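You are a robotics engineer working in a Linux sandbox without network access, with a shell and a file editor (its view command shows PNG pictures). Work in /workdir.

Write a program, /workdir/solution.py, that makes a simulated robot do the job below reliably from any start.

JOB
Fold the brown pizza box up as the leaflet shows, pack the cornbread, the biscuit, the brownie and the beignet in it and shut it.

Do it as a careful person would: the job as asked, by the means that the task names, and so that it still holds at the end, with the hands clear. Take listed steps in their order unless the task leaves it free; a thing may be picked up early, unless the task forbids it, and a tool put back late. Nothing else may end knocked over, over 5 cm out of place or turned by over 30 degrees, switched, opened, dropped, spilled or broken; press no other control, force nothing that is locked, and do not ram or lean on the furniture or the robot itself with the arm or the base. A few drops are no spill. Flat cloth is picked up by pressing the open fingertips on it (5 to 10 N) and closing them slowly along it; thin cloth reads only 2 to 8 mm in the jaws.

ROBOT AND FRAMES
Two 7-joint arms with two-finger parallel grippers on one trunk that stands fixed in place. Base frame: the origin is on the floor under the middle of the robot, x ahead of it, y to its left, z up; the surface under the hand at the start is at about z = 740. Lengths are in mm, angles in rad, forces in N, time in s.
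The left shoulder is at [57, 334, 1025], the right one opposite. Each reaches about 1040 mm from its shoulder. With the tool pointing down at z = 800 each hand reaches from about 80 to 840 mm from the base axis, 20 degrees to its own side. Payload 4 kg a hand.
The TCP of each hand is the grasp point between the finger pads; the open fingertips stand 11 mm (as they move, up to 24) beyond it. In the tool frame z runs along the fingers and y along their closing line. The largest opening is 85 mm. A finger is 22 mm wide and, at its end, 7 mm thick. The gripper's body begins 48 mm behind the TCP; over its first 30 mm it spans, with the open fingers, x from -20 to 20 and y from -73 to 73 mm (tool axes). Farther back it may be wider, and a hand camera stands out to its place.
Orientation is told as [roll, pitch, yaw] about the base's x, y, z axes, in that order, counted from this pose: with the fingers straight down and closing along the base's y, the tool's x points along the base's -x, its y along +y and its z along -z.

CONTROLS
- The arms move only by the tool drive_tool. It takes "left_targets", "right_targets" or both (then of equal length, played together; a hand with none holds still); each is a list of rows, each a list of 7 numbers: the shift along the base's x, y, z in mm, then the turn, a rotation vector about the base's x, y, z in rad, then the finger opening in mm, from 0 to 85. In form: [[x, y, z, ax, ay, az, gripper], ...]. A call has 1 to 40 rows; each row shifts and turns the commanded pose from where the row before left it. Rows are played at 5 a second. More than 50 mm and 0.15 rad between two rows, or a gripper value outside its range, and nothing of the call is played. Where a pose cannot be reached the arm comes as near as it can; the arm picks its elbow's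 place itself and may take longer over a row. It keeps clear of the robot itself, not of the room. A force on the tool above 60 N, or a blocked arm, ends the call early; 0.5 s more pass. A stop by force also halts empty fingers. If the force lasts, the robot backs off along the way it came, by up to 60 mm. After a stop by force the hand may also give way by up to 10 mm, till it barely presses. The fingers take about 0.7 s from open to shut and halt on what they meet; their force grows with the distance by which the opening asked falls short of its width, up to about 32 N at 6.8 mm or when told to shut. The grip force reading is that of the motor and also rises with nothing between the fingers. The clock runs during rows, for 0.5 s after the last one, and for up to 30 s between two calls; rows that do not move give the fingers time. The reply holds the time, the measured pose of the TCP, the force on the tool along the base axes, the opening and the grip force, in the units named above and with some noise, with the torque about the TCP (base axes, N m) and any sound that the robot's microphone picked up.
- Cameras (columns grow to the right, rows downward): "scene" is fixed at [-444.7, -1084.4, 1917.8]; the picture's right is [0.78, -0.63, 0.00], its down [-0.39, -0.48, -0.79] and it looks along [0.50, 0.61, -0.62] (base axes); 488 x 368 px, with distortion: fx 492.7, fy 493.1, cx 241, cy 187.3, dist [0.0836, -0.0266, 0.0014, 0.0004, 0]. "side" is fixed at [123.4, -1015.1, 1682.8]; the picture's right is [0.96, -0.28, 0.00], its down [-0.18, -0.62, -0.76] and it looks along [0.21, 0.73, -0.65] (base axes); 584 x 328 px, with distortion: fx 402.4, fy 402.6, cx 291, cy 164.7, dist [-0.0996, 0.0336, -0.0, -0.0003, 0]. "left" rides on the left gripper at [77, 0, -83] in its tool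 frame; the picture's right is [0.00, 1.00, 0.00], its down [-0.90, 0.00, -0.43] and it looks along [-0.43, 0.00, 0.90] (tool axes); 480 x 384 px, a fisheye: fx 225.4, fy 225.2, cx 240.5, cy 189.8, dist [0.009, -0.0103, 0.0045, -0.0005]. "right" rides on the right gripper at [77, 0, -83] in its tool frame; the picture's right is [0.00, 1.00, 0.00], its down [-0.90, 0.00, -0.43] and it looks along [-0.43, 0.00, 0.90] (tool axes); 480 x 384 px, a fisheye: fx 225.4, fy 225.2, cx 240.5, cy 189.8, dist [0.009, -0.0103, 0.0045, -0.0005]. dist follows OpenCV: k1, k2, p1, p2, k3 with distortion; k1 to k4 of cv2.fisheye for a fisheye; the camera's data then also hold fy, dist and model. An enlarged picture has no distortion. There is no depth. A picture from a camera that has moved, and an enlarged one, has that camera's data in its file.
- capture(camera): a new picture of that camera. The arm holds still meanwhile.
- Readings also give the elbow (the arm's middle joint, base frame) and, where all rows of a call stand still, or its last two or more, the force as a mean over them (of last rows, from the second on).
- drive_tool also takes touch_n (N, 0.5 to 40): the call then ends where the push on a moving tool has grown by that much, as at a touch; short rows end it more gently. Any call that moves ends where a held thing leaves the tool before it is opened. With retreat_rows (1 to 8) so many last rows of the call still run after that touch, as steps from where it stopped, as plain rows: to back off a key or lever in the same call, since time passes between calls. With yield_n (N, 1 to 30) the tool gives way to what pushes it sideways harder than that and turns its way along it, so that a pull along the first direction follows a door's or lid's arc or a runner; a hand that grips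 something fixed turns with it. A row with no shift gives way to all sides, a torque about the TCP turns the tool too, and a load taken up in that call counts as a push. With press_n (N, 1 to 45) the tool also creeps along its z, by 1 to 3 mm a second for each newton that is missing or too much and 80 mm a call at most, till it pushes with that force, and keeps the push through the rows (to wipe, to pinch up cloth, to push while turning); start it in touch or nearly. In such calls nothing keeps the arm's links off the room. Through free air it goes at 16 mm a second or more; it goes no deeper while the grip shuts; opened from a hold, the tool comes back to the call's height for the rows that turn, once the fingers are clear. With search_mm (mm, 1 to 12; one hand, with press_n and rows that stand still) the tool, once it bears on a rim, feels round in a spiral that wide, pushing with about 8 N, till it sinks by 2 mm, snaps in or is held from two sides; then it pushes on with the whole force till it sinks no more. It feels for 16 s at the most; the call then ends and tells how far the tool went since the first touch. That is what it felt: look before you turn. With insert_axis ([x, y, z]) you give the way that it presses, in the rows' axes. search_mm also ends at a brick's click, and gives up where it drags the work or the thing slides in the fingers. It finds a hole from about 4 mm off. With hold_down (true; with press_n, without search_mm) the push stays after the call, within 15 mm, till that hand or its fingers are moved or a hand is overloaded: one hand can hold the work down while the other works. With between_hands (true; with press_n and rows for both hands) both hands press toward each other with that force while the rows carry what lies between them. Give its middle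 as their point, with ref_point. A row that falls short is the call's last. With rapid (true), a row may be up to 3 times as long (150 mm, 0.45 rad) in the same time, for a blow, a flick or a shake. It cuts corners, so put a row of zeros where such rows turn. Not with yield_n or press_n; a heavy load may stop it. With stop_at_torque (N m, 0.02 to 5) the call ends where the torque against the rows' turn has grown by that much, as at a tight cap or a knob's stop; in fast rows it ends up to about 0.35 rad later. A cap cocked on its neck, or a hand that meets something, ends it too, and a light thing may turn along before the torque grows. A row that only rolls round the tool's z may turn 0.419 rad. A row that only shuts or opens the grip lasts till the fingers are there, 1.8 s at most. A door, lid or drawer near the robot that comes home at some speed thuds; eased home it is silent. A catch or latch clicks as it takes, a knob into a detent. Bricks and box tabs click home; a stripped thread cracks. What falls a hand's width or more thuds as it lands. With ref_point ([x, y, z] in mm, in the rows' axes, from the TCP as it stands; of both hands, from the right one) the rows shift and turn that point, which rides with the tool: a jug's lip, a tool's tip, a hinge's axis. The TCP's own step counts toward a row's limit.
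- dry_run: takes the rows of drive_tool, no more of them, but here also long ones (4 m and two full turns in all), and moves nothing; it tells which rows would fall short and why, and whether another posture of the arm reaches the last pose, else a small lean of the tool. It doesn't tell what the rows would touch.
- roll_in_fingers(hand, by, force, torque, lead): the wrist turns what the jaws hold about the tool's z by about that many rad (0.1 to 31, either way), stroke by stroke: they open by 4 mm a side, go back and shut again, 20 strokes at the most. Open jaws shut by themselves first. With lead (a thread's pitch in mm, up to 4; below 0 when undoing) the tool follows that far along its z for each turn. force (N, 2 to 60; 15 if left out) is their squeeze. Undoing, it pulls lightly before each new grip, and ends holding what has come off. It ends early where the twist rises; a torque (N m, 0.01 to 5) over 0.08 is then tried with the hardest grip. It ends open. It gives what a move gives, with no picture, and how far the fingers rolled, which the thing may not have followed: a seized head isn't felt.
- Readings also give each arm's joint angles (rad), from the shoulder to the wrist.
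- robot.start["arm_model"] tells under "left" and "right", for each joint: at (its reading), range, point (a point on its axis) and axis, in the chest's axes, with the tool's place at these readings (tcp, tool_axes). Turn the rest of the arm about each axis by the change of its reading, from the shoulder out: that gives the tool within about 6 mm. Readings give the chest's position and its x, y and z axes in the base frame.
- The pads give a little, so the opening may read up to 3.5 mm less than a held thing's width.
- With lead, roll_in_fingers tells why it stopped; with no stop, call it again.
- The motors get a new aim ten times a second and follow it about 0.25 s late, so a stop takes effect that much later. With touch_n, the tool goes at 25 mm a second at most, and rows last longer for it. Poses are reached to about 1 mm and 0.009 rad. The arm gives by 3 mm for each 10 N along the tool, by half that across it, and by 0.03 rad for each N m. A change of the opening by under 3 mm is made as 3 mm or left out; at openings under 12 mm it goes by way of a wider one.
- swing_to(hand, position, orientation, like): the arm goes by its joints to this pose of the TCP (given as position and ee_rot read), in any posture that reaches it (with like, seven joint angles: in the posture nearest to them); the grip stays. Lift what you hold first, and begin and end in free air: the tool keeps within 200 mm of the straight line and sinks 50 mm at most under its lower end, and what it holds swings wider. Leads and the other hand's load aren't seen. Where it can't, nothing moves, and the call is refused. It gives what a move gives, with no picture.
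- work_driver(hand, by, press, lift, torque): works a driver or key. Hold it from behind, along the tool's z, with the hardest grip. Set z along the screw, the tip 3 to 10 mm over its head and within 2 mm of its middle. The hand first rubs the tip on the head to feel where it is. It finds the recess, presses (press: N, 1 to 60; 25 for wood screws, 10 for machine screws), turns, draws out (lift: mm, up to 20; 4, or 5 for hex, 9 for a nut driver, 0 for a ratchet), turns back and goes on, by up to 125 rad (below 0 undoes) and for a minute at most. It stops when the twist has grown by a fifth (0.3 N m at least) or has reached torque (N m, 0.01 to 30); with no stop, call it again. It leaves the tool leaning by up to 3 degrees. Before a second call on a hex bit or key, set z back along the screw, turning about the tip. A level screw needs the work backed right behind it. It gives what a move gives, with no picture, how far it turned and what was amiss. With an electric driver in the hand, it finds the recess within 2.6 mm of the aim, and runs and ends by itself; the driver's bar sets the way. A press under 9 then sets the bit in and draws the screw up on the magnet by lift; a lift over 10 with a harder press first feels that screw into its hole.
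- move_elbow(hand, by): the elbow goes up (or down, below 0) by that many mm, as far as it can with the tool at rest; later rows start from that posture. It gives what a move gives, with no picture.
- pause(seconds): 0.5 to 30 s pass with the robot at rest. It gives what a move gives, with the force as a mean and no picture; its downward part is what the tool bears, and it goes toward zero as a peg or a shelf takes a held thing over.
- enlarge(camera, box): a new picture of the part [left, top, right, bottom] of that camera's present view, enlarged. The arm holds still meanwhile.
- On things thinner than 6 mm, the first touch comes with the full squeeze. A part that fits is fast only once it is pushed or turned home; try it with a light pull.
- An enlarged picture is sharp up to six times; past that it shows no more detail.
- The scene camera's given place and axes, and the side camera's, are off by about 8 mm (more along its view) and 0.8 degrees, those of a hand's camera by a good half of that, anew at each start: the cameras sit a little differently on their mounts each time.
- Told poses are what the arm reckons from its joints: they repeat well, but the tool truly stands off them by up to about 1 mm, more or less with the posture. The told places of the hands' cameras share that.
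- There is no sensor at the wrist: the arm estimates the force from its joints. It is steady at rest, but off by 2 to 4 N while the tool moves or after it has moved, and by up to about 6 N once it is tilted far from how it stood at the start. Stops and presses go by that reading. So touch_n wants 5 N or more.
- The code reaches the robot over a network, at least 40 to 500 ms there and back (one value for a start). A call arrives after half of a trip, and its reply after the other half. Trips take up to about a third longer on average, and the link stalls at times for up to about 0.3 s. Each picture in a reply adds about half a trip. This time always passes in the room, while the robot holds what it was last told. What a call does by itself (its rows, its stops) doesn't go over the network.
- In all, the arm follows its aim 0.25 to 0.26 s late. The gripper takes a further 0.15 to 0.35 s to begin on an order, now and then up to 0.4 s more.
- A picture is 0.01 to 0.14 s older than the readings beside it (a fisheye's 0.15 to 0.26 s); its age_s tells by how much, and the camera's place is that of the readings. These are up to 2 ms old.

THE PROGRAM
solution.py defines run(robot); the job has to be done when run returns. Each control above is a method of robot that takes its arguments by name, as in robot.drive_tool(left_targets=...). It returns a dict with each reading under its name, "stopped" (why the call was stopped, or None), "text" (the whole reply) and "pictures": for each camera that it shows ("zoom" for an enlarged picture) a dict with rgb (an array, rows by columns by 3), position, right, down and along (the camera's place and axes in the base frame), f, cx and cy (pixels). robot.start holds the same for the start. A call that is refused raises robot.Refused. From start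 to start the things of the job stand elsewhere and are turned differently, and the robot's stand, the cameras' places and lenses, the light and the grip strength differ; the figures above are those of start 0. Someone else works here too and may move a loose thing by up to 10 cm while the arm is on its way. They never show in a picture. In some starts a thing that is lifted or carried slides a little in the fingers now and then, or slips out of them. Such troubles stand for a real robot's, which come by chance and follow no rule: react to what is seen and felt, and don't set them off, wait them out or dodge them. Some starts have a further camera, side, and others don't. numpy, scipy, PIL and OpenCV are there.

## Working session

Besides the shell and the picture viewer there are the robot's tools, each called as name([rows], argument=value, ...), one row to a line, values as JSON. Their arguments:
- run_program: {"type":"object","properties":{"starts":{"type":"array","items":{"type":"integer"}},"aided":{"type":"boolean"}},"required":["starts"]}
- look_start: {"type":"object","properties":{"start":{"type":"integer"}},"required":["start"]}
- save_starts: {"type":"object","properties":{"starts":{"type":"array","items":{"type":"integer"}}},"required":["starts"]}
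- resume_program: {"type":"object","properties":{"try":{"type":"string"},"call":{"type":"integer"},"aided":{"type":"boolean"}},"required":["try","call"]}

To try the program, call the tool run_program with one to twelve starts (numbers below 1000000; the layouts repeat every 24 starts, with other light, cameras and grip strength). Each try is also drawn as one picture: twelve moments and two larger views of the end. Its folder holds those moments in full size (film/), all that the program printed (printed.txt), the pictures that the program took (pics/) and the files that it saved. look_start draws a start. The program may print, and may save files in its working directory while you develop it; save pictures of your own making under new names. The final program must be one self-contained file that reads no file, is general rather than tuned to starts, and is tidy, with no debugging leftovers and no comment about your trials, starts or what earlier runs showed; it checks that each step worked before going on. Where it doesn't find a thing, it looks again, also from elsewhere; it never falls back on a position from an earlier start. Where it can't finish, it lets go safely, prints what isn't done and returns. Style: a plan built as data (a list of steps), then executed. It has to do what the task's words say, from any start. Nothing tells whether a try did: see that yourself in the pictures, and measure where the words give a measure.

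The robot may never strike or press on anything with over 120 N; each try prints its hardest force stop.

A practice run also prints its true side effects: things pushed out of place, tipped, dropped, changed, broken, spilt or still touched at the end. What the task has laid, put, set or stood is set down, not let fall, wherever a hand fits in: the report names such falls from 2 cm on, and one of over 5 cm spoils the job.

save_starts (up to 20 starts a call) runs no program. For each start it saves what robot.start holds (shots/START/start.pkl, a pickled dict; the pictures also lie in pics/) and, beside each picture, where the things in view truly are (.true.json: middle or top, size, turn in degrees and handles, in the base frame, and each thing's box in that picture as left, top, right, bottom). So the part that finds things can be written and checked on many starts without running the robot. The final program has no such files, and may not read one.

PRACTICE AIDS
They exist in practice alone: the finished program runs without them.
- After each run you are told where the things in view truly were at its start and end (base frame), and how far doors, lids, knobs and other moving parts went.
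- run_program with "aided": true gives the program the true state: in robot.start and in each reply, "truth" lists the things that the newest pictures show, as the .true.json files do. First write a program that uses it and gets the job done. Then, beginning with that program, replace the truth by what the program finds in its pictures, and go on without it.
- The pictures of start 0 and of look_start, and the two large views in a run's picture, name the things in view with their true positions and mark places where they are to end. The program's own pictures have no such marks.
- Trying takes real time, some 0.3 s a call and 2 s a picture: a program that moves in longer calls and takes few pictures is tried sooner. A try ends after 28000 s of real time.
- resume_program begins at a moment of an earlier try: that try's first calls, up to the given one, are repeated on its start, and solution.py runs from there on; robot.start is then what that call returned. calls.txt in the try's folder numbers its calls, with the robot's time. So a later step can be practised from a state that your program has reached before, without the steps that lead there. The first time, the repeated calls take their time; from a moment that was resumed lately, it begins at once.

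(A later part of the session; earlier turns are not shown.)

run_program(starts=[65,66,67,68,69,70,71,73], aided=true)

```text
start 65: the program ran to its end; ended at 791 s after 420 calls; force stops 0; side effects: none; picture: runs/037_start65/film.png
truly, at the start (base frame, mm): brown pizza box middle [509.0, -154.0, 741.0], turned 161.0 degrees; cornbread middle [466.0, 164.0, 764.0], turned 94.0 degrees; brown pizza box inside top [508.0, -156.0, 743.0], turned 161.0 degrees; biscuit middle [466.0, 249.0, 765.0], turned 90.0 degrees; brownie middle [381.0, 164.0, 762.0], turned 87.0 degrees; beignet middle [381.0, 249.0, 764.0], turned 97.0 degrees; brown pizza box back wall middle [469.0, -266.0, 741.0], turned to -0.0 degrees (shut 90.0, open 0.0); brown pizza box left side middle [617.0, -192.0, 741.0], turned to -0.0 degrees (shut 90.0, open 0.0); brown pizza box right side middle [401.0, -116.0, 741.0], turned to -0.0 degrees (shut 90.0, open 0.0); brown pizza box left back ear middle [578.0, -303.0, 741.0], turned to 0.0 degrees (shut 90.0, open 0.0); brown pizza box front wall middle [549.0, -41.0, 741.0], turned to -0.0 degrees (shut 90.0, open 0.0); brown pizza box right back ear middle [362.0, -227.0, 741.0], turned to 0.0 degrees (shut 90.0, open 0.0); brown pizza box left front ear middle [656.0, -81.0, 741.0], turned to -0.0 degrees (shut 90.0, open 0.0); brown pizza box wall top middle [559.0, -12.0, 741.0], turned to -0.0 degrees (shut 90.0, open 0.0); brown pizza box right front ear middle [441.0, -5.0, 741.0], turned to -0.0 degrees (shut 90.0, open 0.0); brown pizza box lid middle [432.0, -374.0, 741.0], turned to 0.0 degrees (shut 90.0, open 0.0)
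truly, at the end (base frame, mm): brown pizza box middle [472.0, -61.0, 741.0], turned 179.0 degrees; cornbread middle [509.0, -99.0, 757.0], turned 89.0 degrees; brown pizza box inside top [472.0, -63.0, 743.0], turned 179.0 degrees; biscuit middle [438.0, -101.0, 758.0], turned 114.0 degrees; brownie middle [511.0, -25.0, 755.0], turned 88.0 degrees; beignet middle [438.0, -25.0, 757.0], turned 87.0 degrees; brown pizza box lid middle [472.0, -68.0, 794.0], turned to 94.0 degrees (shut 90.0, open 0.0); brown pizza box wall top middle [474.0, 27.0, 797.0], turned to 84.6 degrees (shut 90.0, open 0.0); brown pizza box inner wall middle [473.0, 23.0, 770.0], turned to 94.6 degrees (shut 90.0, open 0.0); brown pizza box lid flap middle [473.0, 19.0, 768.0], turned to 85.8 degrees (shut 90.0, open 0.0); brown pizza box front wall middle [474.0, 31.0, 769.0], turned to 89.5 degrees (shut 90.0, open 0.0); brown pizza box left lid wing middle [555.0, -67.0, 772.0], turned to 88.4 degrees (shut 90.0, open 0.0); brown pizza box right lid wing middle [390.0, -64.0, 772.0], turned to 90.3 degrees (shut 90.0, open 0.0); brown pizza box left side middle [559.0, -63.0, 769.0], turned to 89.6 degrees (shut 90.0, open 0.0); brown pizza box right side middle [385.0, -60.0, 769.0], turned to 89.6 degrees (shut 90.0, open 0.0); brown pizza box right front ear middle [416.0, 28.0, 769.0], turned to 89.6 degrees (shut 90.0, open 0.0)
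truly, parts that move: brown pizza box back wall turns from 90 (shut) to 0 (open) degrees: -0 at the start, -1.2 to 90.4 on the way, 87.8 at the end; brown pizza box left side turns from 90 (shut) to 0 (open) degrees: -0 at the start, -0 to 141.9 on the way, 89.6 at the end; brown pizza box right side turns from 90 (shut) to 0 (open) degrees: -0 at the start, -0 to 142.5 on the way, 89.6 at the end; brown pizza box left back ear turns from 90 (shut) to 0 (open) degrees: 0 at the start, -14.9 to 135 on the way, 89.5 at the end; brown pizza box front wall turns from 90 (shut) to 0 (open) degrees: -0 at the start, -0.1 to 90.8 on the way, 89.5 at the end; brown pizza box right back ear turns from 90 (shut) to 0 (open) degrees: 0 at the start, -17.4 to 136.8 on the way, 89.5 at the end; brown pizza box left front ear turns from 90 (shut) to 0 (open) degrees: -0 at the start, -15 to 136.1 on the way, 89.6 at the end; brown pizza box wall top turns from 90 (shut) to 0 (open) degrees: -0 at the start, -0.4 to 94.4 on the way, 84.6 at the end
The box is folded, packed and shut.

start 66: the program ran to its end; ended at 738 s after 425 calls; force stops 0; side effects: none; picture: runs/037_start66/film.png
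truly, at the start (base frame, mm): brown pizza box middle [471.0, -170.0, 741.0], turned 157.0 degrees; cornbread middle [328.0, 187.0, 764.0], turned -78.0 degrees; brown pizza box inside top [470.0, -171.0, 743.0], turned 157.0 degrees; biscuit middle [341.0, 103.0, 765.0], turned -82.0 degrees; brownie middle [412.0, 199.0, 762.0], turned -85.0 degrees; beignet middle [425.0, 115.0, 764.0], turned -75.0 degrees; box leaflet middle [588.0, 288.0, 873.0], turned -92.0 degrees; blue serving board middle [377.0, 151.0, 745.0], turned -82.0 degrees; brown pizza box back wall middle [425.0, -280.0, 741.0], turned to -0.0 degrees (shut 90.0, open 0.0); brown pizza box left side middle [576.0, -214.0, 741.0], turned to -0.0 degrees (shut 90.0, open 0.0); brown pizza box left back ear middle [531.0, -322.0, 741.0], turned to 0.0 degrees (shut 90.0, open 0.0); brown pizza box inner wall middle [541.0, -3.0, 741.0], turned to -0.0 degrees (shut 90.0, open 0.0); brown pizza box right side middle [366.0, -126.0, 741.0], turned to -0.0 degrees (shut 90.0, open 0.0); brown pizza box right back ear middle [320.0, -234.0, 741.0], turned to 0.0 degrees (shut 90.0, open 0.0); brown pizza box front wall middle [517.0, -60.0, 741.0], turned to -0.0 degrees (shut 90.0, open 0.0); brown pizza box wall top middle [529.0, -31.0, 741.0], turned to -0.0 degrees (shut 90.0, open 0.0)
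truly, at the end (base frame, mm): brown pizza box middle [422.0, -63.0, 741.0], turned 179.0 degrees; cornbread middle [460.0, -100.0, 757.0], turned -91.0 degrees; biscuit middle [388.0, -101.0, 758.0], turned -58.0 degrees; brownie middle [461.0, -24.0, 755.0], turned -91.0 degrees; beignet middle [390.0, -27.0, 757.0], turned -91.0 degrees; brown pizza box lid middle [422.0, -70.0, 794.0], turned to 94.1 degrees (shut 90.0, open 0.0); brown pizza box wall top middle [423.0, 26.0, 797.0], turned to 86.9 degrees (shut 90.0, open 0.0); brown pizza box inner wall middle [423.0, 22.0, 770.0], turned to 92.3 degrees (shut 90.0, open 0.0); brown pizza box lid flap middle [423.0, 17.0, 768.0], turned to 85.7 degrees (shut 90.0, open 0.0); brown pizza box front wall middle [423.0, 29.0, 769.0], turned to 89.5 degrees (shut 90.0, open 0.0); brown pizza box left lid wing middle [505.0, -68.0, 772.0], turned to 88.1 degrees (shut 90.0, open 0.0); brown pizza box right lid wing middle [340.0, -66.0, 772.0], turned to 88.5 degrees (shut 90.0, open 0.0); brown pizza box left side middle [509.0, -64.0, 769.0], turned to 89.6 degrees (shut 90.0, open 0.0); brown pizza box left front ear middle [481.0, 25.0, 769.0], turned to 89.6 degrees (shut 90.0, open 0.0); brown pizza box right side middle [336.0, -62.0, 769.0], turned to 89.6 degrees (shut 90.0, open 0.0); brown pizza box back wall middle [421.0, -156.0, 769.0], turned to 87.8 degrees (shut 90.0, open 0.0)
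truly, parts that move: brown pizza box back wall turns from 90 (shut) to 0 (open) degrees: -0 at the start, -0.8 to 90.4 on the way, 87.8 at the end; brown pizza box left side turns from 90 (shut) to 0 (open) degrees: -0 at the start, -0 to 142.9 on the way, 89.6 at the end; brown pizza box left back ear turns from 90 (shut) to 0 (open) degrees: 0 at the start, -18.4 to 137.9 on the way, 89.5 at the end; brown pizza box inner wall turns from 90 (shut) to 0 (open) degrees: -0 at the start, -0 to 120.7 on the way, 92.3 at the end; brown pizza box right side turns from 90 (shut) to 0 (open) degrees: -0 at the start, -0 to 143.1 on the way, 89.6 at the end; brown pizza box right back ear turns from 90 (shut) to 0 (open) degrees: 0 at the start, -18.7 to 138.2 on the way, 89.5 at the end; brown pizza box front wall turns from 90 (shut) to 0 (open) degrees: -0 at the start, -0.1 to 90.6 on the way, 89.5 at the end; brown pizza box wall top turns from 90 (shut) to 0 (open) degrees: -0 at the start, -0 to 94.5 on the way, 86.9 at the end
The box is folded, packed and shut.

start 67: the program ran to its end; ended at 818 s after 393 calls; force stops 0; side effects: none; picture: runs/037_start67/film.png
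truly, at the start (base frame, mm): brown pizza box middle [455.0, -216.0, 741.0], turned 177.0 degrees; cornbread middle [335.0, 167.0, 764.0], turned -82.0 degrees; brown pizza box inside top [455.0, -218.0, 743.0], turned 177.0 degrees; biscuit middle [341.0, 82.0, 765.0], turned -86.0 degrees; brownie middle [420.0, 173.0, 762.0], turned -89.0 degrees; beignet middle [426.0, 88.0, 764.0], turned -79.0 degrees; box leaflet middle [587.0, 237.0, 873.0], turned -91.0 degrees; brown pizza box left side middle [569.0, -222.0, 741.0], turned to -0.0 degrees (shut 90.0, open 0.0); brown pizza box front wall middle [461.0, -97.0, 741.0], turned to -0.0 degrees (shut 90.0, open 0.0); brown pizza box left front ear middle [575.0, -105.0, 741.0], turned to -0.0 degrees (shut 90.0, open 0.0); brown pizza box wall top middle [463.0, -66.0, 741.0], turned to -0.0 degrees (shut 90.0, open 0.0); brown pizza box inner wall middle [465.0, -36.0, 741.0], turned to -0.0 degrees (shut 90.0, open 0.0); brown pizza box back wall middle [448.0, -335.0, 741.0], turned to -0.0 degrees (shut 90.0, open 0.0); brown pizza box left back ear middle [562.0, -340.0, 741.0], turned to 0.0 degrees (shut 90.0, open 0.0); brown pizza box right side middle [341.0, -210.0, 741.0], turned to -0.0 degrees (shut 90.0, open 0.0); brown pizza box right front ear middle [348.0, -92.0, 741.0], turned to -0.0 degrees (shut 90.0, open 0.0)
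truly, at the end (base frame, mm): brown pizza box middle [424.0, -91.0, 741.0], turned 180.0 degrees; cornbread middle [463.0, -131.0, 757.0], turned -91.0 degrees; brown pizza box inside top [424.0, -93.0, 743.0], turned 180.0 degrees; biscuit middle [389.0, -131.0, 758.0], turned -63.0 degrees; brownie middle [464.0, -58.0, 755.0], turned -91.0 degrees; beignet middle [392.0, -58.0, 757.0], turned -90.0 degrees; brown pizza box lid middle [424.0, -99.0, 794.0], turned to 94.0 degrees (shut 90.0, open 0.0); brown pizza box wall top middle [425.0, -3.0, 797.0], turned to 84.5 degrees (shut 90.0, open 0.0); brown pizza box inner wall middle [425.0, -7.0, 770.0], turned to 94.8 degrees (shut 90.0, open 0.0); brown pizza box lid flap middle [425.0, -11.0, 768.0], turned to 85.8 degrees (shut 90.0, open 0.0); brown pizza box front wall middle [425.0, 0.0, 769.0], turned to 89.5 degrees (shut 90.0, open 0.0); brown pizza box left lid wing middle [507.0, -96.0, 772.0], turned to 88.6 degrees (shut 90.0, open 0.0); brown pizza box right lid wing middle [343.0, -95.0, 772.0], turned to 91.0 degrees (shut 90.0, open 0.0); brown pizza box left side middle [511.0, -92.0, 769.0], turned to 89.6 degrees (shut 90.0, open 0.0); brown pizza box right side middle [338.0, -91.0, 769.0], turned to 89.6 degrees (shut 90.0, open 0.0); brown pizza box left front ear middle [482.0, -3.0, 769.0], turned to 89.6 degrees (shut 90.0, open 0.0)
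truly, parts that move: brown pizza box left side turns from 90 (shut) to 0 (open) degrees: -0 at the start, -0 to 142 on the way, 89.6 at the end; brown pizza box front wall turns from 90 (shut) to 0 (open) degrees: -0 at the start, -0.1 to 90.7 on the way, 89.5 at the end; brown pizza box left front ear turns from 90 (shut) to 0 (open) degrees: -0 at the start, -16 to 137.9 on the way, 89.6 at the end; brown pizza box wall top turns from 90 (shut) to 0 (open) degrees: -0 at the start, -0 to 94.4 on the way, 84.5 at the end; brown pizza box inner wall turns from 90 (shut) to 0 (open) degrees: -0 at the start, -0 to 120.7 on the way, 94.8 at the end; brown pizza box back wall turns from 90 (shut) to 0 (open) degrees: -0 at the start, -0.9 to 90.5 on the way, 87.8 at the end; brown pizza box left back ear turns from 90 (shut) to 0 (open) degrees: 0 at the start, -15.9 to 136.9 on the way, 89.5 at the end; brown pizza box right side turns from 90 (shut) to 0 (open) degrees: -0 at the start, -0 to 143.7 on the way, 89.6 at the end
The box is folded, packed and shut.

start 68: the program ran to its end; ended at 857 s after 410 calls; force stops 0; side effects: none; picture: runs/037_start68/film.png
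truly, at the start (base frame, mm): brown pizza box middle [418.0, -133.0, 741.0], turned -173.0 degrees; cornbread middle [337.0, 265.0, 764.0], turned -85.0 degrees; brown pizza box inside top [418.0, -135.0, 743.0], turned -173.0 degrees; biscuit middle [339.0, 180.0, 765.0], turned -89.0 degrees; brownie middle [422.0, 267.0, 762.0], turned -92.0 degrees; beignet middle [424.0, 182.0, 764.0], turned -82.0 degrees; box leaflet middle [593.0, 334.0, 873.0], turned -90.0 degrees; brown pizza box front wall middle [404.0, -15.0, 741.0], turned to -0.0 degrees (shut 90.0, open 0.0); brown pizza box wall top middle [401.0, 16.0, 741.0], turned to -0.0 degrees (shut 90.0, open 0.0); brown pizza box right front ear middle [291.0, -30.0, 741.0], turned to -0.0 degrees (shut 90.0, open 0.0); brown pizza box inner wall middle [397.0, 46.0, 741.0], turned to -0.0 degrees (shut 90.0, open 0.0); brown pizza box right side middle [305.0, -147.0, 741.0], turned to -0.0 degrees (shut 90.0, open 0.0); blue serving board middle [381.0, 223.0, 745.0], turned -89.0 degrees; brown pizza box left front ear middle [518.0, -3.0, 741.0], turned to -0.0 degrees (shut 90.0, open 0.0); brown pizza box left side middle [532.0, -120.0, 741.0], turned to -0.0 degrees (shut 90.0, open 0.0); brown pizza box back wall middle [432.0, -252.0, 741.0], turned to -0.0 degrees (shut 90.0, open 0.0)
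truly, at the end (base frame, mm): brown pizza box middle [423.0, -58.0, 741.0], turned 179.0 degrees; cornbread middle [460.0, -97.0, 757.0], turned -90.0 degrees; brown pizza box inside top [423.0, -60.0, 743.0], turned 179.0 degrees; biscuit middle [387.0, -96.0, 758.0], turned -63.0 degrees; brownie middle [460.0, -20.0, 755.0], turned -91.0 degrees; beignet middle [388.0, -22.0, 757.0], turned -90.0 degrees; brown pizza box lid middle [423.0, -65.0, 794.0], turned to 94.0 degrees (shut 90.0, open 0.0); brown pizza box wall top middle [424.0, 30.0, 797.0], turned to 84.1 degrees (shut 90.0, open 0.0); brown pizza box inner wall middle [424.0, 26.0, 770.0], turned to 95.2 degrees (shut 90.0, open 0.0); brown pizza box lid flap middle [424.0, 22.0, 768.0], turned to 85.8 degrees (shut 90.0, open 0.0); brown pizza box front wall middle [424.0, 33.0, 769.0], turned to 89.5 degrees (shut 90.0, open 0.0); brown pizza box right lid wing middle [341.0, -62.0, 772.0], turned to 89.3 degrees (shut 90.0, open 0.0); brown pizza box left lid wing middle [506.0, -63.0, 772.0], turned to 88.4 degrees (shut 90.0, open 0.0); brown pizza box right side middle [337.0, -58.0, 769.0], turned to 89.6 degrees (shut 90.0, open 0.0); brown pizza box left side middle [510.0, -59.0, 769.0], turned to 89.6 degrees (shut 90.0, open 0.0); brown pizza box left front ear middle [481.0, 30.0, 769.0], turned to 89.6 degrees (shut 90.0, open 0.0)
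truly, parts that move: brown pizza box front wall turns from 90 (shut) to 0 (open) degrees: -0 at the start, -0.1 to 90.6 on the way, 89.5 at the end; brown pizza box wall top turns from 90 (shut) to 0 (open) degrees: -0 at the start, -0 to 94.3 on the way, 84.1 at the end; brown pizza box right front ear turns from 90 (shut) to 0 (open) degrees: -0 at the start, -21.9 to 137.6 on the way, 89.6 at the end; brown pizza box inner wall turns from 90 (shut) to 0 (open) degrees: -0 at the start, -0 to 122.9 on the way, 95.2 at the end; brown pizza box right side turns from 90 (shut) to 0 (open) degrees: -0 at the start, -0 to 144.2 on the way, 89.6 at the end; brown pizza box left front ear turns from 90 (shut) to 0 (open) degrees: -0 at the start, -17.5 to 136 on the way, 89.6 at the end; brown pizza box left side turns from 90 (shut) to 0 (open) degrees: -0 at the start, -0 to 142.6 on the way, 89.6 at the end; brown pizza box back wall turns from 90 (shut) to 0 (open) degrees: -0 at the start, -0.8 to 90.4 on the way, 87.8 at the end
The box is folded, packed and shut.

start 69: the program ran to its end; ended at 826 s after 473 calls; force stops 0; side effects: none; picture: runs/037_start69/film.png
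truly, at the start (base frame, mm): brown pizza box middle [425.0, -194.0, 741.0], turned -151.0 degrees; cornbread middle [333.0, 211.0, 764.0], turned -81.0 degrees; brown pizza box inside top [426.0, -196.0, 743.0], turned -151.0 degrees; biscuit middle [340.0, 126.0, 765.0], turned -85.0 degrees; brownie middle [418.0, 218.0, 762.0], turned -88.0 degrees; beignet middle [425.0, 133.0, 764.0], turned -78.0 degrees; box leaflet middle [589.0, 285.0, 873.0], turned -90.0 degrees; blue serving board middle [379.0, 172.0, 745.0], turned -85.0 degrees; brown pizza box back wall middle [483.0, -298.0, 741.0], turned to -0.0 degrees (shut 90.0, open 0.0); brown pizza box left back ear middle [582.0, -241.0, 741.0], turned to 0.0 degrees (shut 90.0, open 0.0); brown pizza box left side middle [525.0, -139.0, 741.0], turned to -0.0 degrees (shut 90.0, open 0.0); brown pizza box right back ear middle [383.0, -352.0, 741.0], turned to 0.0 degrees (shut 90.0, open 0.0); brown pizza box right side middle [325.0, -250.0, 741.0], turned to -0.0 degrees (shut 90.0, open 0.0); brown pizza box lid middle [538.0, -398.0, 741.0], turned to 0.0 degrees (shut 90.0, open 0.0); brown pizza box left lid wing middle [631.0, -350.0, 741.0], turned to 0.0 degrees (shut 90.0, open 0.0); brown pizza box front wall middle [367.0, -90.0, 741.0], turned to -0.0 degrees (shut 90.0, open 0.0)
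truly, at the end (base frame, mm): brown pizza box middle [421.0, -56.0, 741.0], turned 179.0 degrees; cornbread middle [459.0, -92.0, 757.0], turned -91.0 degrees; brown pizza box inside top [421.0, -57.0, 743.0], turned 179.0 degrees; biscuit middle [387.0, -92.0, 758.0], turned -57.0 degrees; brownie middle [460.0, -17.0, 755.0], turned -91.0 degrees; beignet middle [388.0, -19.0, 757.0], turned -92.0 degrees; brown pizza box lid middle [421.0, -60.0, 795.0], turned to 90.9 degrees (shut 90.0, open 0.0); brown pizza box wall top middle [423.0, 33.0, 797.0], turned to 83.7 degrees (shut 90.0, open 0.0); brown pizza box lid flap middle [422.0, 26.0, 771.0], turned to 89.3 degrees (shut 90.0, open 0.0); brown pizza box inner wall middle [423.0, 29.0, 770.0], turned to 95.5 degrees (shut 90.0, open 0.0); brown pizza box front wall middle [423.0, 36.0, 769.0], turned to 89.5 degrees (shut 90.0, open 0.0); brown pizza box right lid wing middle [339.0, -56.0, 773.0], turned to 90.0 degrees (shut 90.0, open 0.0); brown pizza box left lid wing middle [504.0, -59.0, 773.0], turned to 88.1 degrees (shut 90.0, open 0.0); brown pizza box right front ear middle [365.0, 34.0, 769.0], turned to 89.6 degrees (shut 90.0, open 0.0); brown pizza box right side middle [335.0, -54.0, 769.0], turned to 89.3 degrees (shut 90.0, open 0.0); brown pizza box left front ear middle [480.0, 32.0, 769.0], turned to 89.6 degrees (shut 90.0, open 0.0)
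truly, parts that move: brown pizza box back wall turns from 90 (shut) to 0 (open) degrees: -0 at the start, -1.1 to 90.4 on the way, 90 at the end; brown pizza box left back ear turns from 90 (shut) to 0 (open) degrees: 0 at the start, -14.5 to 137.2 on the way, 89.6 at the end; brown pizza box left side turns from 90 (shut) to 0 (open) degrees: -0 at the start, -0 to 141.7 on the way, 89.3 at the end; brown pizza box right back ear turns from 90 (shut) to 0 (open) degrees: 0 at the start, -22.4 to 137.1 on the way, 89.6 at the end; brown pizza box right side turns from 90 (shut) to 0 (open) degrees: -0 at the start, -0 to 144.4 on the way, 89.3 at the end; brown pizza box lid turns from 90 (shut) to 0 (open) degrees: 0 at the start, -0.1 to 90.9 on the way, 90.9 at the end; brown pizza box left lid wing turns from 90 (shut) to 0 (open) degrees: 0 at the start, 0 to 148.7 on the way, 88.1 at the end; brown pizza box front wall turns from 90 (shut) to 0 (open) degrees: -0 at the start, -0.1 to 90.8 on the way, 89.5 at the end
The box is folded, packed and shut.

start 70: the program ran to its end; ended at 739 s after 457 calls; force stops 0; side effects: beignet broken; picture: runs/037_start70/film.png
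truly, at the start (base frame, mm): brown pizza box middle [432.0, -214.0, 741.0], turned 150.0 degrees; cornbread middle [321.0, 197.0, 764.0], turned -78.0 degrees; brown pizza box inside top [431.0, -215.0, 743.0], turned 150.0 degrees; biscuit middle [332.0, 113.0, 765.0], turned -82.0 degrees; brownie middle [405.0, 208.0, 762.0], turned -85.0 degrees; beignet middle [417.0, 124.0, 764.0], turned -75.0 degrees; box leaflet middle [588.0, 229.0, 873.0], turned -90.0 degrees; brown pizza box front wall middle [491.0, -110.0, 741.0], turned to -0.0 degrees (shut 90.0, open 0.0); brown pizza box wall top middle [506.0, -84.0, 741.0], turned to -0.0 degrees (shut 90.0, open 0.0); brown pizza box left front ear middle [589.0, -169.0, 741.0], turned to -0.0 degrees (shut 90.0, open 0.0); brown pizza box inner wall middle [521.0, -57.0, 741.0], turned to -0.0 degrees (shut 90.0, open 0.0); brown pizza box left side middle [531.0, -271.0, 741.0], turned to -0.0 degrees (shut 90.0, open 0.0); blue serving board middle [369.0, 161.0, 745.0], turned -82.0 degrees; brown pizza box right front ear middle [391.0, -55.0, 741.0], turned to -0.0 degrees (shut 90.0, open 0.0); brown pizza box right side middle [333.0, -157.0, 741.0], turned to 0.0 degrees (shut 90.0, open 0.0); brown pizza box back wall middle [372.0, -317.0, 741.0], turned to -0.0 degrees (shut 90.0, open 0.0)
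truly, at the end (base frame, mm): brown pizza box middle [422.0, -100.0, 741.0], turned 180.0 degrees; cornbread middle [457.0, -138.0, 757.0], turned -90.0 degrees; brown pizza box inside top [422.0, -102.0, 743.0], turned 180.0 degrees; biscuit middle [386.0, -137.0, 758.0], turned -56.0 degrees; brownie middle [459.0, -66.0, 755.0], turned -90.0 degrees; beignet middle [385.0, -64.0, 757.0], turned -92.0 degrees; brown pizza box lid middle [422.0, -106.0, 793.0], turned to 93.4 degrees (shut 90.0, open 0.0); brown pizza box wall top middle [422.0, -12.0, 797.0], turned to 82.4 degrees (shut 90.0, open 0.0); brown pizza box inner wall middle [422.0, -16.0, 770.0], turned to 96.8 degrees (shut 90.0, open 0.0); brown pizza box lid flap middle [422.0, -20.0, 767.0], turned to 86.6 degrees (shut 90.0, open 0.0); brown pizza box front wall middle [422.0, -8.0, 769.0], turned to 89.5 degrees (shut 90.0, open 0.0); brown pizza box right lid wing middle [339.0, -103.0, 771.0], turned to 88.6 degrees (shut 90.0, open 0.0); brown pizza box left lid wing middle [504.0, -104.0, 771.0], turned to 88.7 degrees (shut 90.0, open 0.0); brown pizza box right side middle [335.0, -100.0, 769.0], turned to 89.6 degrees (shut 90.0, open 0.0); brown pizza box left side middle [508.0, -101.0, 769.0], turned to 89.6 degrees (shut 90.0, open 0.0); brown pizza box right front ear middle [365.0, -11.0, 769.0], turned to 89.6 degrees (shut 90.0, open 0.0)
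truly, parts that move: brown pizza box front wall turns from 90 (shut) to 0 (open) degrees: -0 at the start, -0.1 to 90.6 on the way, 89.5 at the end; brown pizza box wall top turns from 90 (shut) to 0 (open) degrees: -0 at the start, -0.1 to 91.3 on the way, 82.4 at the end; brown pizza box left front ear turns from 90 (shut) to 0 (open) degrees: -0 at the start, -19.2 to 136.8 on the way, 89.6 at the end; brown pizza box inner wall turns from 90 (shut) to 0 (open) degrees: -0 at the start, -0 to 122.4 on the way, 96.8 at the end; brown pizza box left side turns from 90 (shut) to 0 (open) degrees: -0 at the start, -0 to 143.2 on the way, 89.6 at the end; brown pizza box right front ear turns from 90 (shut) to 0 (open) degrees: -0 at the start, -18.6 to 139 on the way, 89.6 at the end; brown pizza box right side turns from 90 (shut) to 0 (open) degrees: 0 at the start, 0 to 143 on the way, 89.6 at the end; brown pizza box back wall turns from 90 (shut) to 0 (open) degrees: -0 at the start, -0.8 to 90.4 on the way, 88.8 at the end
pack the biscuit: the fingers have found nothing
The box is folded, packed and shut.

start 71: the program ran to its end; ended at 747 s after 442 calls; force stops 0; side effects: none; picture: runs/037_start71/film.png
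truly, at the start (base frame, mm): brown pizza box middle [411.0, -116.0, 741.0], turned -178.0 degrees; cornbread middle [354.0, 299.0, 764.0], turned -170.0 degrees; brown pizza box inside top [411.0, -117.0, 743.0], turned -178.0 degrees; biscuit middle [270.0, 291.0, 765.0], turned -174.0 degrees; brownie middle [362.0, 214.0, 762.0], turned -177.0 degrees; beignet middle [278.0, 206.0, 764.0], turned -167.0 degrees; brown pizza box front wall middle [407.0, 4.0, 741.0], turned to -0.0 degrees (shut 90.0, open 0.0); brown pizza box wall top middle [406.0, 35.0, 741.0], turned to -0.0 degrees (shut 90.0, open 0.0); brown pizza box inner wall middle [405.0, 65.0, 741.0], turned to -0.0 degrees (shut 90.0, open 0.0); brown pizza box right front ear middle [293.0, -2.0, 741.0], turned to -0.0 degrees (shut 90.0, open 0.0); brown pizza box right side middle [297.0, -120.0, 741.0], turned to -0.0 degrees (shut 90.0, open 0.0); brown pizza box left front ear middle [521.0, 6.0, 741.0], turned to -0.0 degrees (shut 90.0, open 0.0); brown pizza box left side middle [525.0, -112.0, 741.0], turned to -0.0 degrees (shut 90.0, open 0.0); box leaflet middle [542.0, 335.0, 873.0], turned -90.0 degrees; door lever middle [672.0, 762.0, 1021.0], turned to -0.0 degrees (shut 0.0, open 40.0); brown pizza box back wall middle [415.0, -235.0, 741.0], turned to -0.0 degrees (shut 90.0, open 0.0)
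truly, at the end (base frame, mm): brown pizza box middle [377.0, -57.0, 741.0], turned 179.0 degrees; cornbread middle [412.0, -94.0, 757.0], turned 180.0 degrees; biscuit middle [341.0, -96.0, 758.0], turned -103.0 degrees; brownie middle [413.0, -20.0, 755.0], turned 179.0 degrees; beignet middle [342.0, -22.0, 757.0], turned -90.0 degrees; brown pizza box lid middle [377.0, -62.0, 795.0], turned to 91.4 degrees (shut 90.0, open 0.0); brown pizza box wall top middle [378.0, 31.0, 797.0], turned to 83.9 degrees (shut 90.0, open 0.0); brown pizza box lid flap middle [378.0, 24.0, 770.0], turned to 88.8 degrees (shut 90.0, open 0.0); brown pizza box inner wall middle [378.0, 27.0, 770.0], turned to 95.3 degrees (shut 90.0, open 0.0); brown pizza box front wall middle [378.0, 35.0, 769.0], turned to 89.5 degrees (shut 90.0, open 0.0); brown pizza box right lid wing middle [295.0, -58.0, 773.0], turned to 90.0 degrees (shut 90.0, open 0.0); brown pizza box left lid wing middle [459.0, -61.0, 773.0], turned to 88.8 degrees (shut 90.0, open 0.0); brown pizza box right side middle [290.0, -56.0, 769.0], turned to 89.4 degrees (shut 90.0, open 0.0); brown pizza box right front ear middle [321.0, 32.0, 769.0], turned to 89.6 degrees (shut 90.0, open 0.0); brown pizza box left front ear middle [436.0, 30.0, 769.0], turned to 89.6 degrees (shut 90.0, open 0.0); brown pizza box left side middle [463.0, -59.0, 769.0], turned to 89.4 degrees (shut 90.0, open 0.0)
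truly, parts that move: brown pizza box front wall turns from 90 (shut) to 0 (open) degrees: -0 at the start, -0.1 to 90.6 on the way, 89.5 at the end; brown pizza box wall top turns from 90 (shut) to 0 (open) degrees: -0 at the start, -0.1 to 94.5 on the way, 83.9 at the end; brown pizza box inner wall turns from 90 (shut) to 0 (open) degrees: -0 at the start, -0 to 121.9 on the way, 95.3 at the end; brown pizza box right front ear turns from 90 (shut) to 0 (open) degrees: -0 at the start, -19.6 to 136.5 on the way, 89.6 at the end; brown pizza box right side turns from 90 (shut) to 0 (open) degrees: -0 at the start, -0 to 143.4 on the way, 89.4 at the end; brown pizza box left front ear turns from 90 (shut) to 0 (open) degrees: -0 at the start, -15.8 to 140.5 on the way, 89.6 at the end; brown pizza box left side turns from 90 (shut) to 0 (open) degrees: -0 at the start, -0 to 142 on the way, 89.4 at the end; door lever turns from 0 (shut) to 40 (open) degrees: -0 at the start, -0 to -0 on the way, -0 at the end
The box is folded, packed and shut.

start 73: the program ran to its end; ended at 1098 s after 582 calls; force stops 0; side effects: beignet broken; picture: runs/037_start73/film.png
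truly, at the start (base frame, mm): brown pizza box middle [494.0, -295.0, 741.0], turned 151.0 degrees; cornbread middle [327.0, 97.0, 764.0], turned -77.0 degrees; brown pizza box inside top [493.0, -296.0, 743.0], turned 151.0 degrees; biscuit middle [340.0, 13.0, 765.0], turned -81.0 degrees; brownie middle [411.0, 110.0, 762.0], turned -84.0 degrees; beignet middle [424.0, 26.0, 764.0], turned -74.0 degrees; box leaflet middle [591.0, 148.0, 873.0], turned -91.0 degrees; blue serving board middle [376.0, 61.0, 745.0], turned -81.0 degrees; brown pizza box back wall middle [436.0, -399.0, 741.0], turned to -0.0 degrees (shut 90.0, open 0.0); brown pizza box right side middle [394.0, -239.0, 741.0], turned to -0.0 degrees (shut 90.0, open 0.0); brown pizza box right back ear middle [337.0, -342.0, 741.0], turned to 0.0 degrees (shut 90.0, open 0.0); brown pizza box left side middle [593.0, -350.0, 741.0], turned to -0.0 degrees (shut 90.0, open 0.0); brown pizza box left back ear middle [536.0, -453.0, 741.0], turned to 0.0 degrees (shut 90.0, open 0.0); brown pizza box front wall middle [551.0, -190.0, 741.0], turned to -0.0 degrees (shut 90.0, open 0.0); brown pizza box right front ear middle [451.0, -136.0, 741.0], turned to -0.0 degrees (shut 90.0, open 0.0); brown pizza box lid middle [381.0, -499.0, 741.0], turned to 0.0 degrees (shut 90.0, open 0.0)
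truly, at the end (base frame, mm): brown pizza box middle [426.0, -180.0, 741.0], turned 179.0 degrees; cornbread middle [463.0, -215.0, 757.0], turned -90.0 degrees; brown pizza box inside top [426.0, -182.0, 743.0], turned 179.0 degrees; biscuit middle [392.0, -216.0, 758.0], turned -55.0 degrees; brownie middle [463.0, -144.0, 755.0], turned -90.0 degrees; beignet middle [392.0, -143.0, 757.0], turned -91.0 degrees; brown pizza box lid middle [426.0, -187.0, 794.0], turned to 93.5 degrees (shut 90.0, open 0.0); brown pizza box wall top middle [427.0, -91.0, 797.0], turned to 85.1 degrees (shut 90.0, open 0.0); brown pizza box lid flap middle [427.0, -100.0, 770.0], turned to 86.3 degrees (shut 90.0, open 0.0); brown pizza box inner wall middle [427.0, -95.0, 770.0], turned to 94.1 degrees (shut 90.0, open 0.0); brown pizza box front wall middle [427.0, -88.0, 769.0], turned to 89.5 degrees (shut 90.0, open 0.0); brown pizza box right lid wing middle [343.0, -183.0, 773.0], turned to 88.9 degrees (shut 90.0, open 0.0); brown pizza box left lid wing middle [509.0, -185.0, 773.0], turned to 88.1 degrees (shut 90.0, open 0.0); brown pizza box right side middle [339.0, -179.0, 769.0], turned to 89.5 degrees (shut 90.0, open 0.0); brown pizza box right front ear middle [369.0, -91.0, 769.0], turned to 89.6 degrees (shut 90.0, open 0.0); brown pizza box left side middle [513.0, -181.0, 769.0], turned to 89.5 degrees (shut 90.0, open 0.0)
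truly, parts that move: brown pizza box back wall turns from 90 (shut) to 0 (open) degrees: -0 at the start, -1 to 90.4 on the way, 87.8 at the end; brown pizza box right side turns from 90 (shut) to 0 (open) degrees: -0 at the start, -0 to 142.5 on the way, 89.5 at the end; brown pizza box right back ear turns from 90 (shut) to 0 (open) degrees: 0 at the start, -17.2 to 137.2 on the way, 89.5 at the end; brown pizza box left side turns from 90 (shut) to 0 (open) degrees: -0 at the start, -0 to 144 on the way, 89.5 at the end; brown pizza box left back ear turns from 90 (shut) to 0 (open) degrees: 0 at the start, -21.2 to 138.3 on the way, 89.5 at the end; brown pizza box front wall turns from 90 (shut) to 0 (open) degrees: -0 at the start, -0.1 to 94.2 on the way, 89.5 at the end; brown pizza box right front ear turns from 90 (shut) to 0 (open) degrees: -0 at the start, -17.2 to 138.1 on the way, 89.6 at the end; brown pizza box lid turns from 90 (shut) to 0 (open) degrees: 0 at the start, -0.2 to 93.5 on the way, 93.5 at the end
roll the front wall and lock it: stopped in row 2 (left hand): the arm was blocked; the commanded pose is now the measured one
The box is folded, packed and shut.
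```

```bash
cd /workdir/runs; for r in 037_start70 037_start73; do awk '/===== 13 /,/===== 14 /' $r/log.txt | grep -v "watch\|seek" | cut -c1-170 | sed 's/np.float64//' | head -34; done
```

```text
===== 13 pack the beignet t656.6 real 1140
FOOD 61 beig[416.6 123.5  14.3]r10e[-0.4 -0.5] 
GRIP Grip(heading=(284.3202698147791), lean=0, width=54)
 t661 tra pack:1092 l[-7,228,138] F[-3,-1,1] w66/0 | 
FOOD 62 still (array([-0.3, -0.4,  0.9]), array([-0.7, -0.9])) 
GRIP Grip(heading=(285.18035615875624), lean=0, width=54)
 t663 tra pack:1095 l[-7,227,103] F[-1,1,-1] w66/0 | 
 t664 tra pack:1096 l[-7,226,52] F[-1,0,1] w66/0 | 
FOOD 63 still (array([-1.8,  4.7,  0.7]), array([-2.5,  3.8])) 
 t668  pack:1098 l[-7,227,23] F[-2,0,2] w66/0 | 
FOOD 64 still (array([-0.4,  5.7, -8.1]), array([-1. ,  4.8])) 
 t672 set grasp:1055 l[-8,227,19] F[-1,-1,2] w50/1 r[0,-330,270] F[-2,2,-0] w0/35 | beig(416,125,765,0)
 t672 set grasp:1055 l[-8,227,19] F[-1,-1,2] w50/1 | 
 t673 hol holds:1047 l[-8,227,19] F[-1,-1,2] w50/1 | 
 t674 hol holds:1047 l[-8,227,19] F[-1,-1,2] w50/0 | 
 t675 hol holds:1047 l[-8,227,19] F[-1,-1,2] w50/1 | 
 t677 tra pack:1103 l[-8,227,81] F[-1,1,-1] w50/1 | beig(416,125,827,0)
 t679 tra pack:1104 l[-36,139,81] F[-1,1,-1] w50/1 | beig(387,36,826,0)
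LOOK 65 [ 421.5 -103.9   -0.6] err [ 0.2 -0.3 -0.1] lE[194,141,1376] j1 1.0 j7 -2.0 rE[126,-443,1425] j1 -1.0 j7 0.3 beig(387,37,826,0)
 t681 tra set_down:1085 l[-36,35,82] F[-2,1,-1] w50/2 | beig(386,-67,827,0)
 t684 set set_down:1086 l[-36,36,24] F[-2,0,1] w50/1 | beig(386,-67,770,0)
 t685 set set_down:1087 l[-36,36,17] F[-3,1,1] w50/1 | beig(386,-67,762,1)
 t687 set let_go:212 l[-36,35,19] F[-3,1,1] w60/0 | beig(385,-67,757,0)
 t689 tra set_down:1089 l[-37,35,111] F[-2,1,-1] w60/0 | 
LOOK 66 [ 420.9 -104.    -0.5] err [-0.4 -0.4  0. ] lE[192,118,1364] j1 1.0 j7 -2.2 rE[126,-443,1425] j1 -1.0 j7 0.3 
FOOD 67 corn[ 457.9 -147.5   -3. ]r3e[ 0.9 -6.5] bisc[ 383.9 -138.5    0. ]r3e[-2.1  1.5] brow[458.4 -70.   90. ]r3e[ 0.4 -1. ] beig[387.4 -68.   -4.5]r3e[ 2.4 -1. ] 
  -> True {'FR': 90, 'WT': 90, 'IW': 90, 'BW': 39, 'flap': 56, 'NW': 90, 'nwg': 88, 'nbe': 83, 'nfe': 90, 'FW': 90, 'fwg': 90, 'fbe': 83, 'ffe': 90}
===== 14 check the packing t691.1 real 1187
===== 13 pack the beignet t1005.8 real 1581
FOOD 66 beig[423.4  26.   16. ]r10e[-0.6  0. ] 
GRIP Grip(heading=(286.03366970674784), lean=0, width=54)
 t1012 tra pack:1092 l[-4,206,138] F[-1,2,-2] w67/0 | 
FOOD 67 still (array([ 0.4, -0.7,  0.6]), array([-0.2, -0.7])) 
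GRIP Grip(heading=(286.6354002817667), lean=0, width=54)
 t1014 tra pack:1095 l[-1,207,103] F[1,1,-3] w67/0 | 
 t1015 tra pack:1096 l[-3,207,52] F[1,-0,-3] w67/0 | 
FOOD 68 still (array([0.9, 0.2, 1.7]), array([ 0.7, -0.4])) 
 t1019  pack:1098 l[-3,206,24] F[-1,1,-1] w66/0 | 
FOOD 69 still (array([1.7, 0.7, 1.5]), array([1.5, 0. ])) 
 t1024 set grasp:1055 l[-3,206,20] F[-1,-0,-2] w50/1 r[-0,-330,270] F[1,-1,2] w0/34 | beig(423,26,765,0)
 t1024 set grasp:1055 l[-3,206,20] F[-1,-0,-2] w50/1 | 
 t1025 hol holds:1047 l[-3,206,20] F[-1,-0,-2] w50/1 | 
 t1026 hol holds:1047 l[-3,207,20] F[-1,-0,-2] w50/1 | 
 t1027 hol holds:1047 l[-3,207,20] F[-1,-0,-2] w50/0 | 
 t1029 tra pack:1103 l[-3,207,82] F[-0,1,-4] w50/1 | beig(423,26,826,0)
 t1031 tra pack:1104 l[-36,140,80] F[-2,1,-5] w50/1 | beig(390,-41,825,0)
LOOK 70 [ 426.8 -181.2   -0.4] err [ 1.2  1.2 -0.1] lE[198,104,1352] j1 1.0 j7 -2.2 rE[118,-552,1378] j1 -1.3 j7 0.2 
 t1033 tra set_down:1085 l[-36,35,82] F[-0,0,-4] w50/0 | beig(391,-146,826,0)
 t1037 set set_down:1086 l[-36,35,24] F[-1,0,-1] w50/1 | beig(391,-145,768,0)
 t1038 set set_down:1087 l[-36,35,16] F[-1,0,0] w50/1 | beig(391,-145,761,0)
 t1040 set let_go:212 l[-36,35,18] F[-1,1,0] w60/0 | beig(392,-145,757,0)
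 t1042 tra set_down:1089 l[-36,35,112] F[-1,0,-3] w60/0 | 
LOOK 71 [ 425.6 -181.2   -0.1] err [-0.   1.2  0.2] lE[211,77,1325] j1 1.1 j7 -2.3 rE[118,-552,1378] j1 -1.3 j7 0.2 
FOOD 72 corn[ 462.5 -220.7    0. ]r3e[ 0.5 -3.7] bisc[ 389.  -215.7   -6. ]r3e[-3.   2.3] brow[ 462.5 -146.7   90. ]r3e[-0.5 -0.7] beig[ 391.5 -143.7    0. ]r3e[-0.5  1.3
  -> True {'FR': 90, 'WT': 90, 'IW': 90, 'BW': 39, 'flap': 56, 'NW': 90, 'nwg': 89, 'nbe': 83, 'nfe': 90, 'FW': 90, 'fwg': 89, 'fbe': 83, 'ffe': 90}
===== 14 check the packing t1045.0 real 1630
```

```bash
cd /workdir/runs; for r in 037_start*; do echo $r $(awk '/^=====/{s=$5} /set grasp/{printf "%s%s:%s ", substr(s,1,4), ($0~/ r\[/?"*":""), gensub(/.* l\[[^ ]* F[^ ]* (w[0-9\/]*).*/,"\\1",1)}' $r/log.txt); done; awk '/===== 11 /,/===== 12 /' 037_start70/log.txt | grep -v "watch\|seek\|LOOK" | cut -c1-130 | sed 's/np.float64//' | sed -n '9,40p' | grep -v "hol holds"; grep -n " 66[89]\.\| 67[0-3]\." 037_start70/calls.txt
```

```text
037_start65 corn:w47/2 bisc:w51/6 brow:w42/2 beig:w52/4
037_start66 corn:w47/3 bisc:w52/5 brow*:w43/1 brow:w43/1 beig:w52/5
037_start67 corn:w47/2 bisc:w51/3 brow:w43/1 beig:w52/5
037_start68 corn:w47/3 bisc:w51/7 brow:w43/1 beig:w52/6
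037_start69 corn:w47/4 bisc:w51/6 brow:w43/2 beig:w52/5
037_start70 corn:w46/5 bisc:w49/0 bisc:w48/0 bisc:w47/0 bisc:w46/0 bisc:w51/9 brow:w41/3 beig*:w50/1 beig:w50/1
037_start71 corn:w47/2 bisc:w51/5 brow:w47/1 beig:w52/6
037_start73 corn:w47/4 bisc:w51/9 brow:w42/2 beig*:w50/1 beig:w50/1
FOOD 44 still (array([12.7, 47.4, -3. ]), array([ 0. , -1.7])) 
 t557  pack:1098 l[-90,215,23] F[-1,-0,1] w65/0 | 
FOOD 45 still (array([12.3, 47.3, -2.7]), array([-0.4, -1.8])) 
 t559 set grasp:1055 l[-90,215,20] F[-1,-0,2] w49/0 | 
 t564 set let_go:212 l[-90,215,22] F[-1,0,2] w59/0 | 
 t565 set grasp:1055 l[-90,215,19] F[-1,0,2] w48/0 | 
 t570 set let_go:212 l[-90,215,22] F[-1,0,1] w58/0 | 
 t572 set grasp:1055 l[-90,215,19] F[-1,0,1] w47/0 | 
 t577 set let_go:212 l[-90,215,21] F[-1,0,2] w57/0 | 
 t579 set grasp:1055 l[-90,215,19] F[-1,0,2] w46/0 | 
 t584 set let_go:212 l[-90,215,21] F[-1,0,1] w56/0 | 
PRINT pack the biscuit: the fingers have found nothing
 t586 set let_go:212 l[-90,215,27] F[-1,-0,1] w76/0 | 
 t588 tra recover:1191 l[-91,215,130] F[-0,1,-0] w76/0 r[-0,-329,270] F[-3,0,0] w0/36 | 
FOOD 47 bisc[344.6 160.   -6.1]r10e[-0.4 -1. ] brow[405.2 206.7  89.4]r10e[ 0.2 -1.3] beig[414.9 123.5  14.2]r10e[-2.1 -0.5] 
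GRIP Grip(heading=(248.91771943636803), lean=0, width=53)
 t595 tra pack:1092 l[-81,263,138] F[-2,0,-0] w65/0 | 
FOOD 48 still (array([ 0. ,  0.3, -6. ]), array([-0.3, -0.6])) 
GRIP Grip(heading=(242.9077188887229), lean=0, width=53)
 t596 tra pack:1095 l[-81,263,103] F[-1,-0,1] w65/0 | 
412:412 668.2 s drive_tool
413:413 668.2 s capture
414:414 670.7 s drive_tool
415:415 672.1 s drive_tool
416:416 673.2 s pause
```

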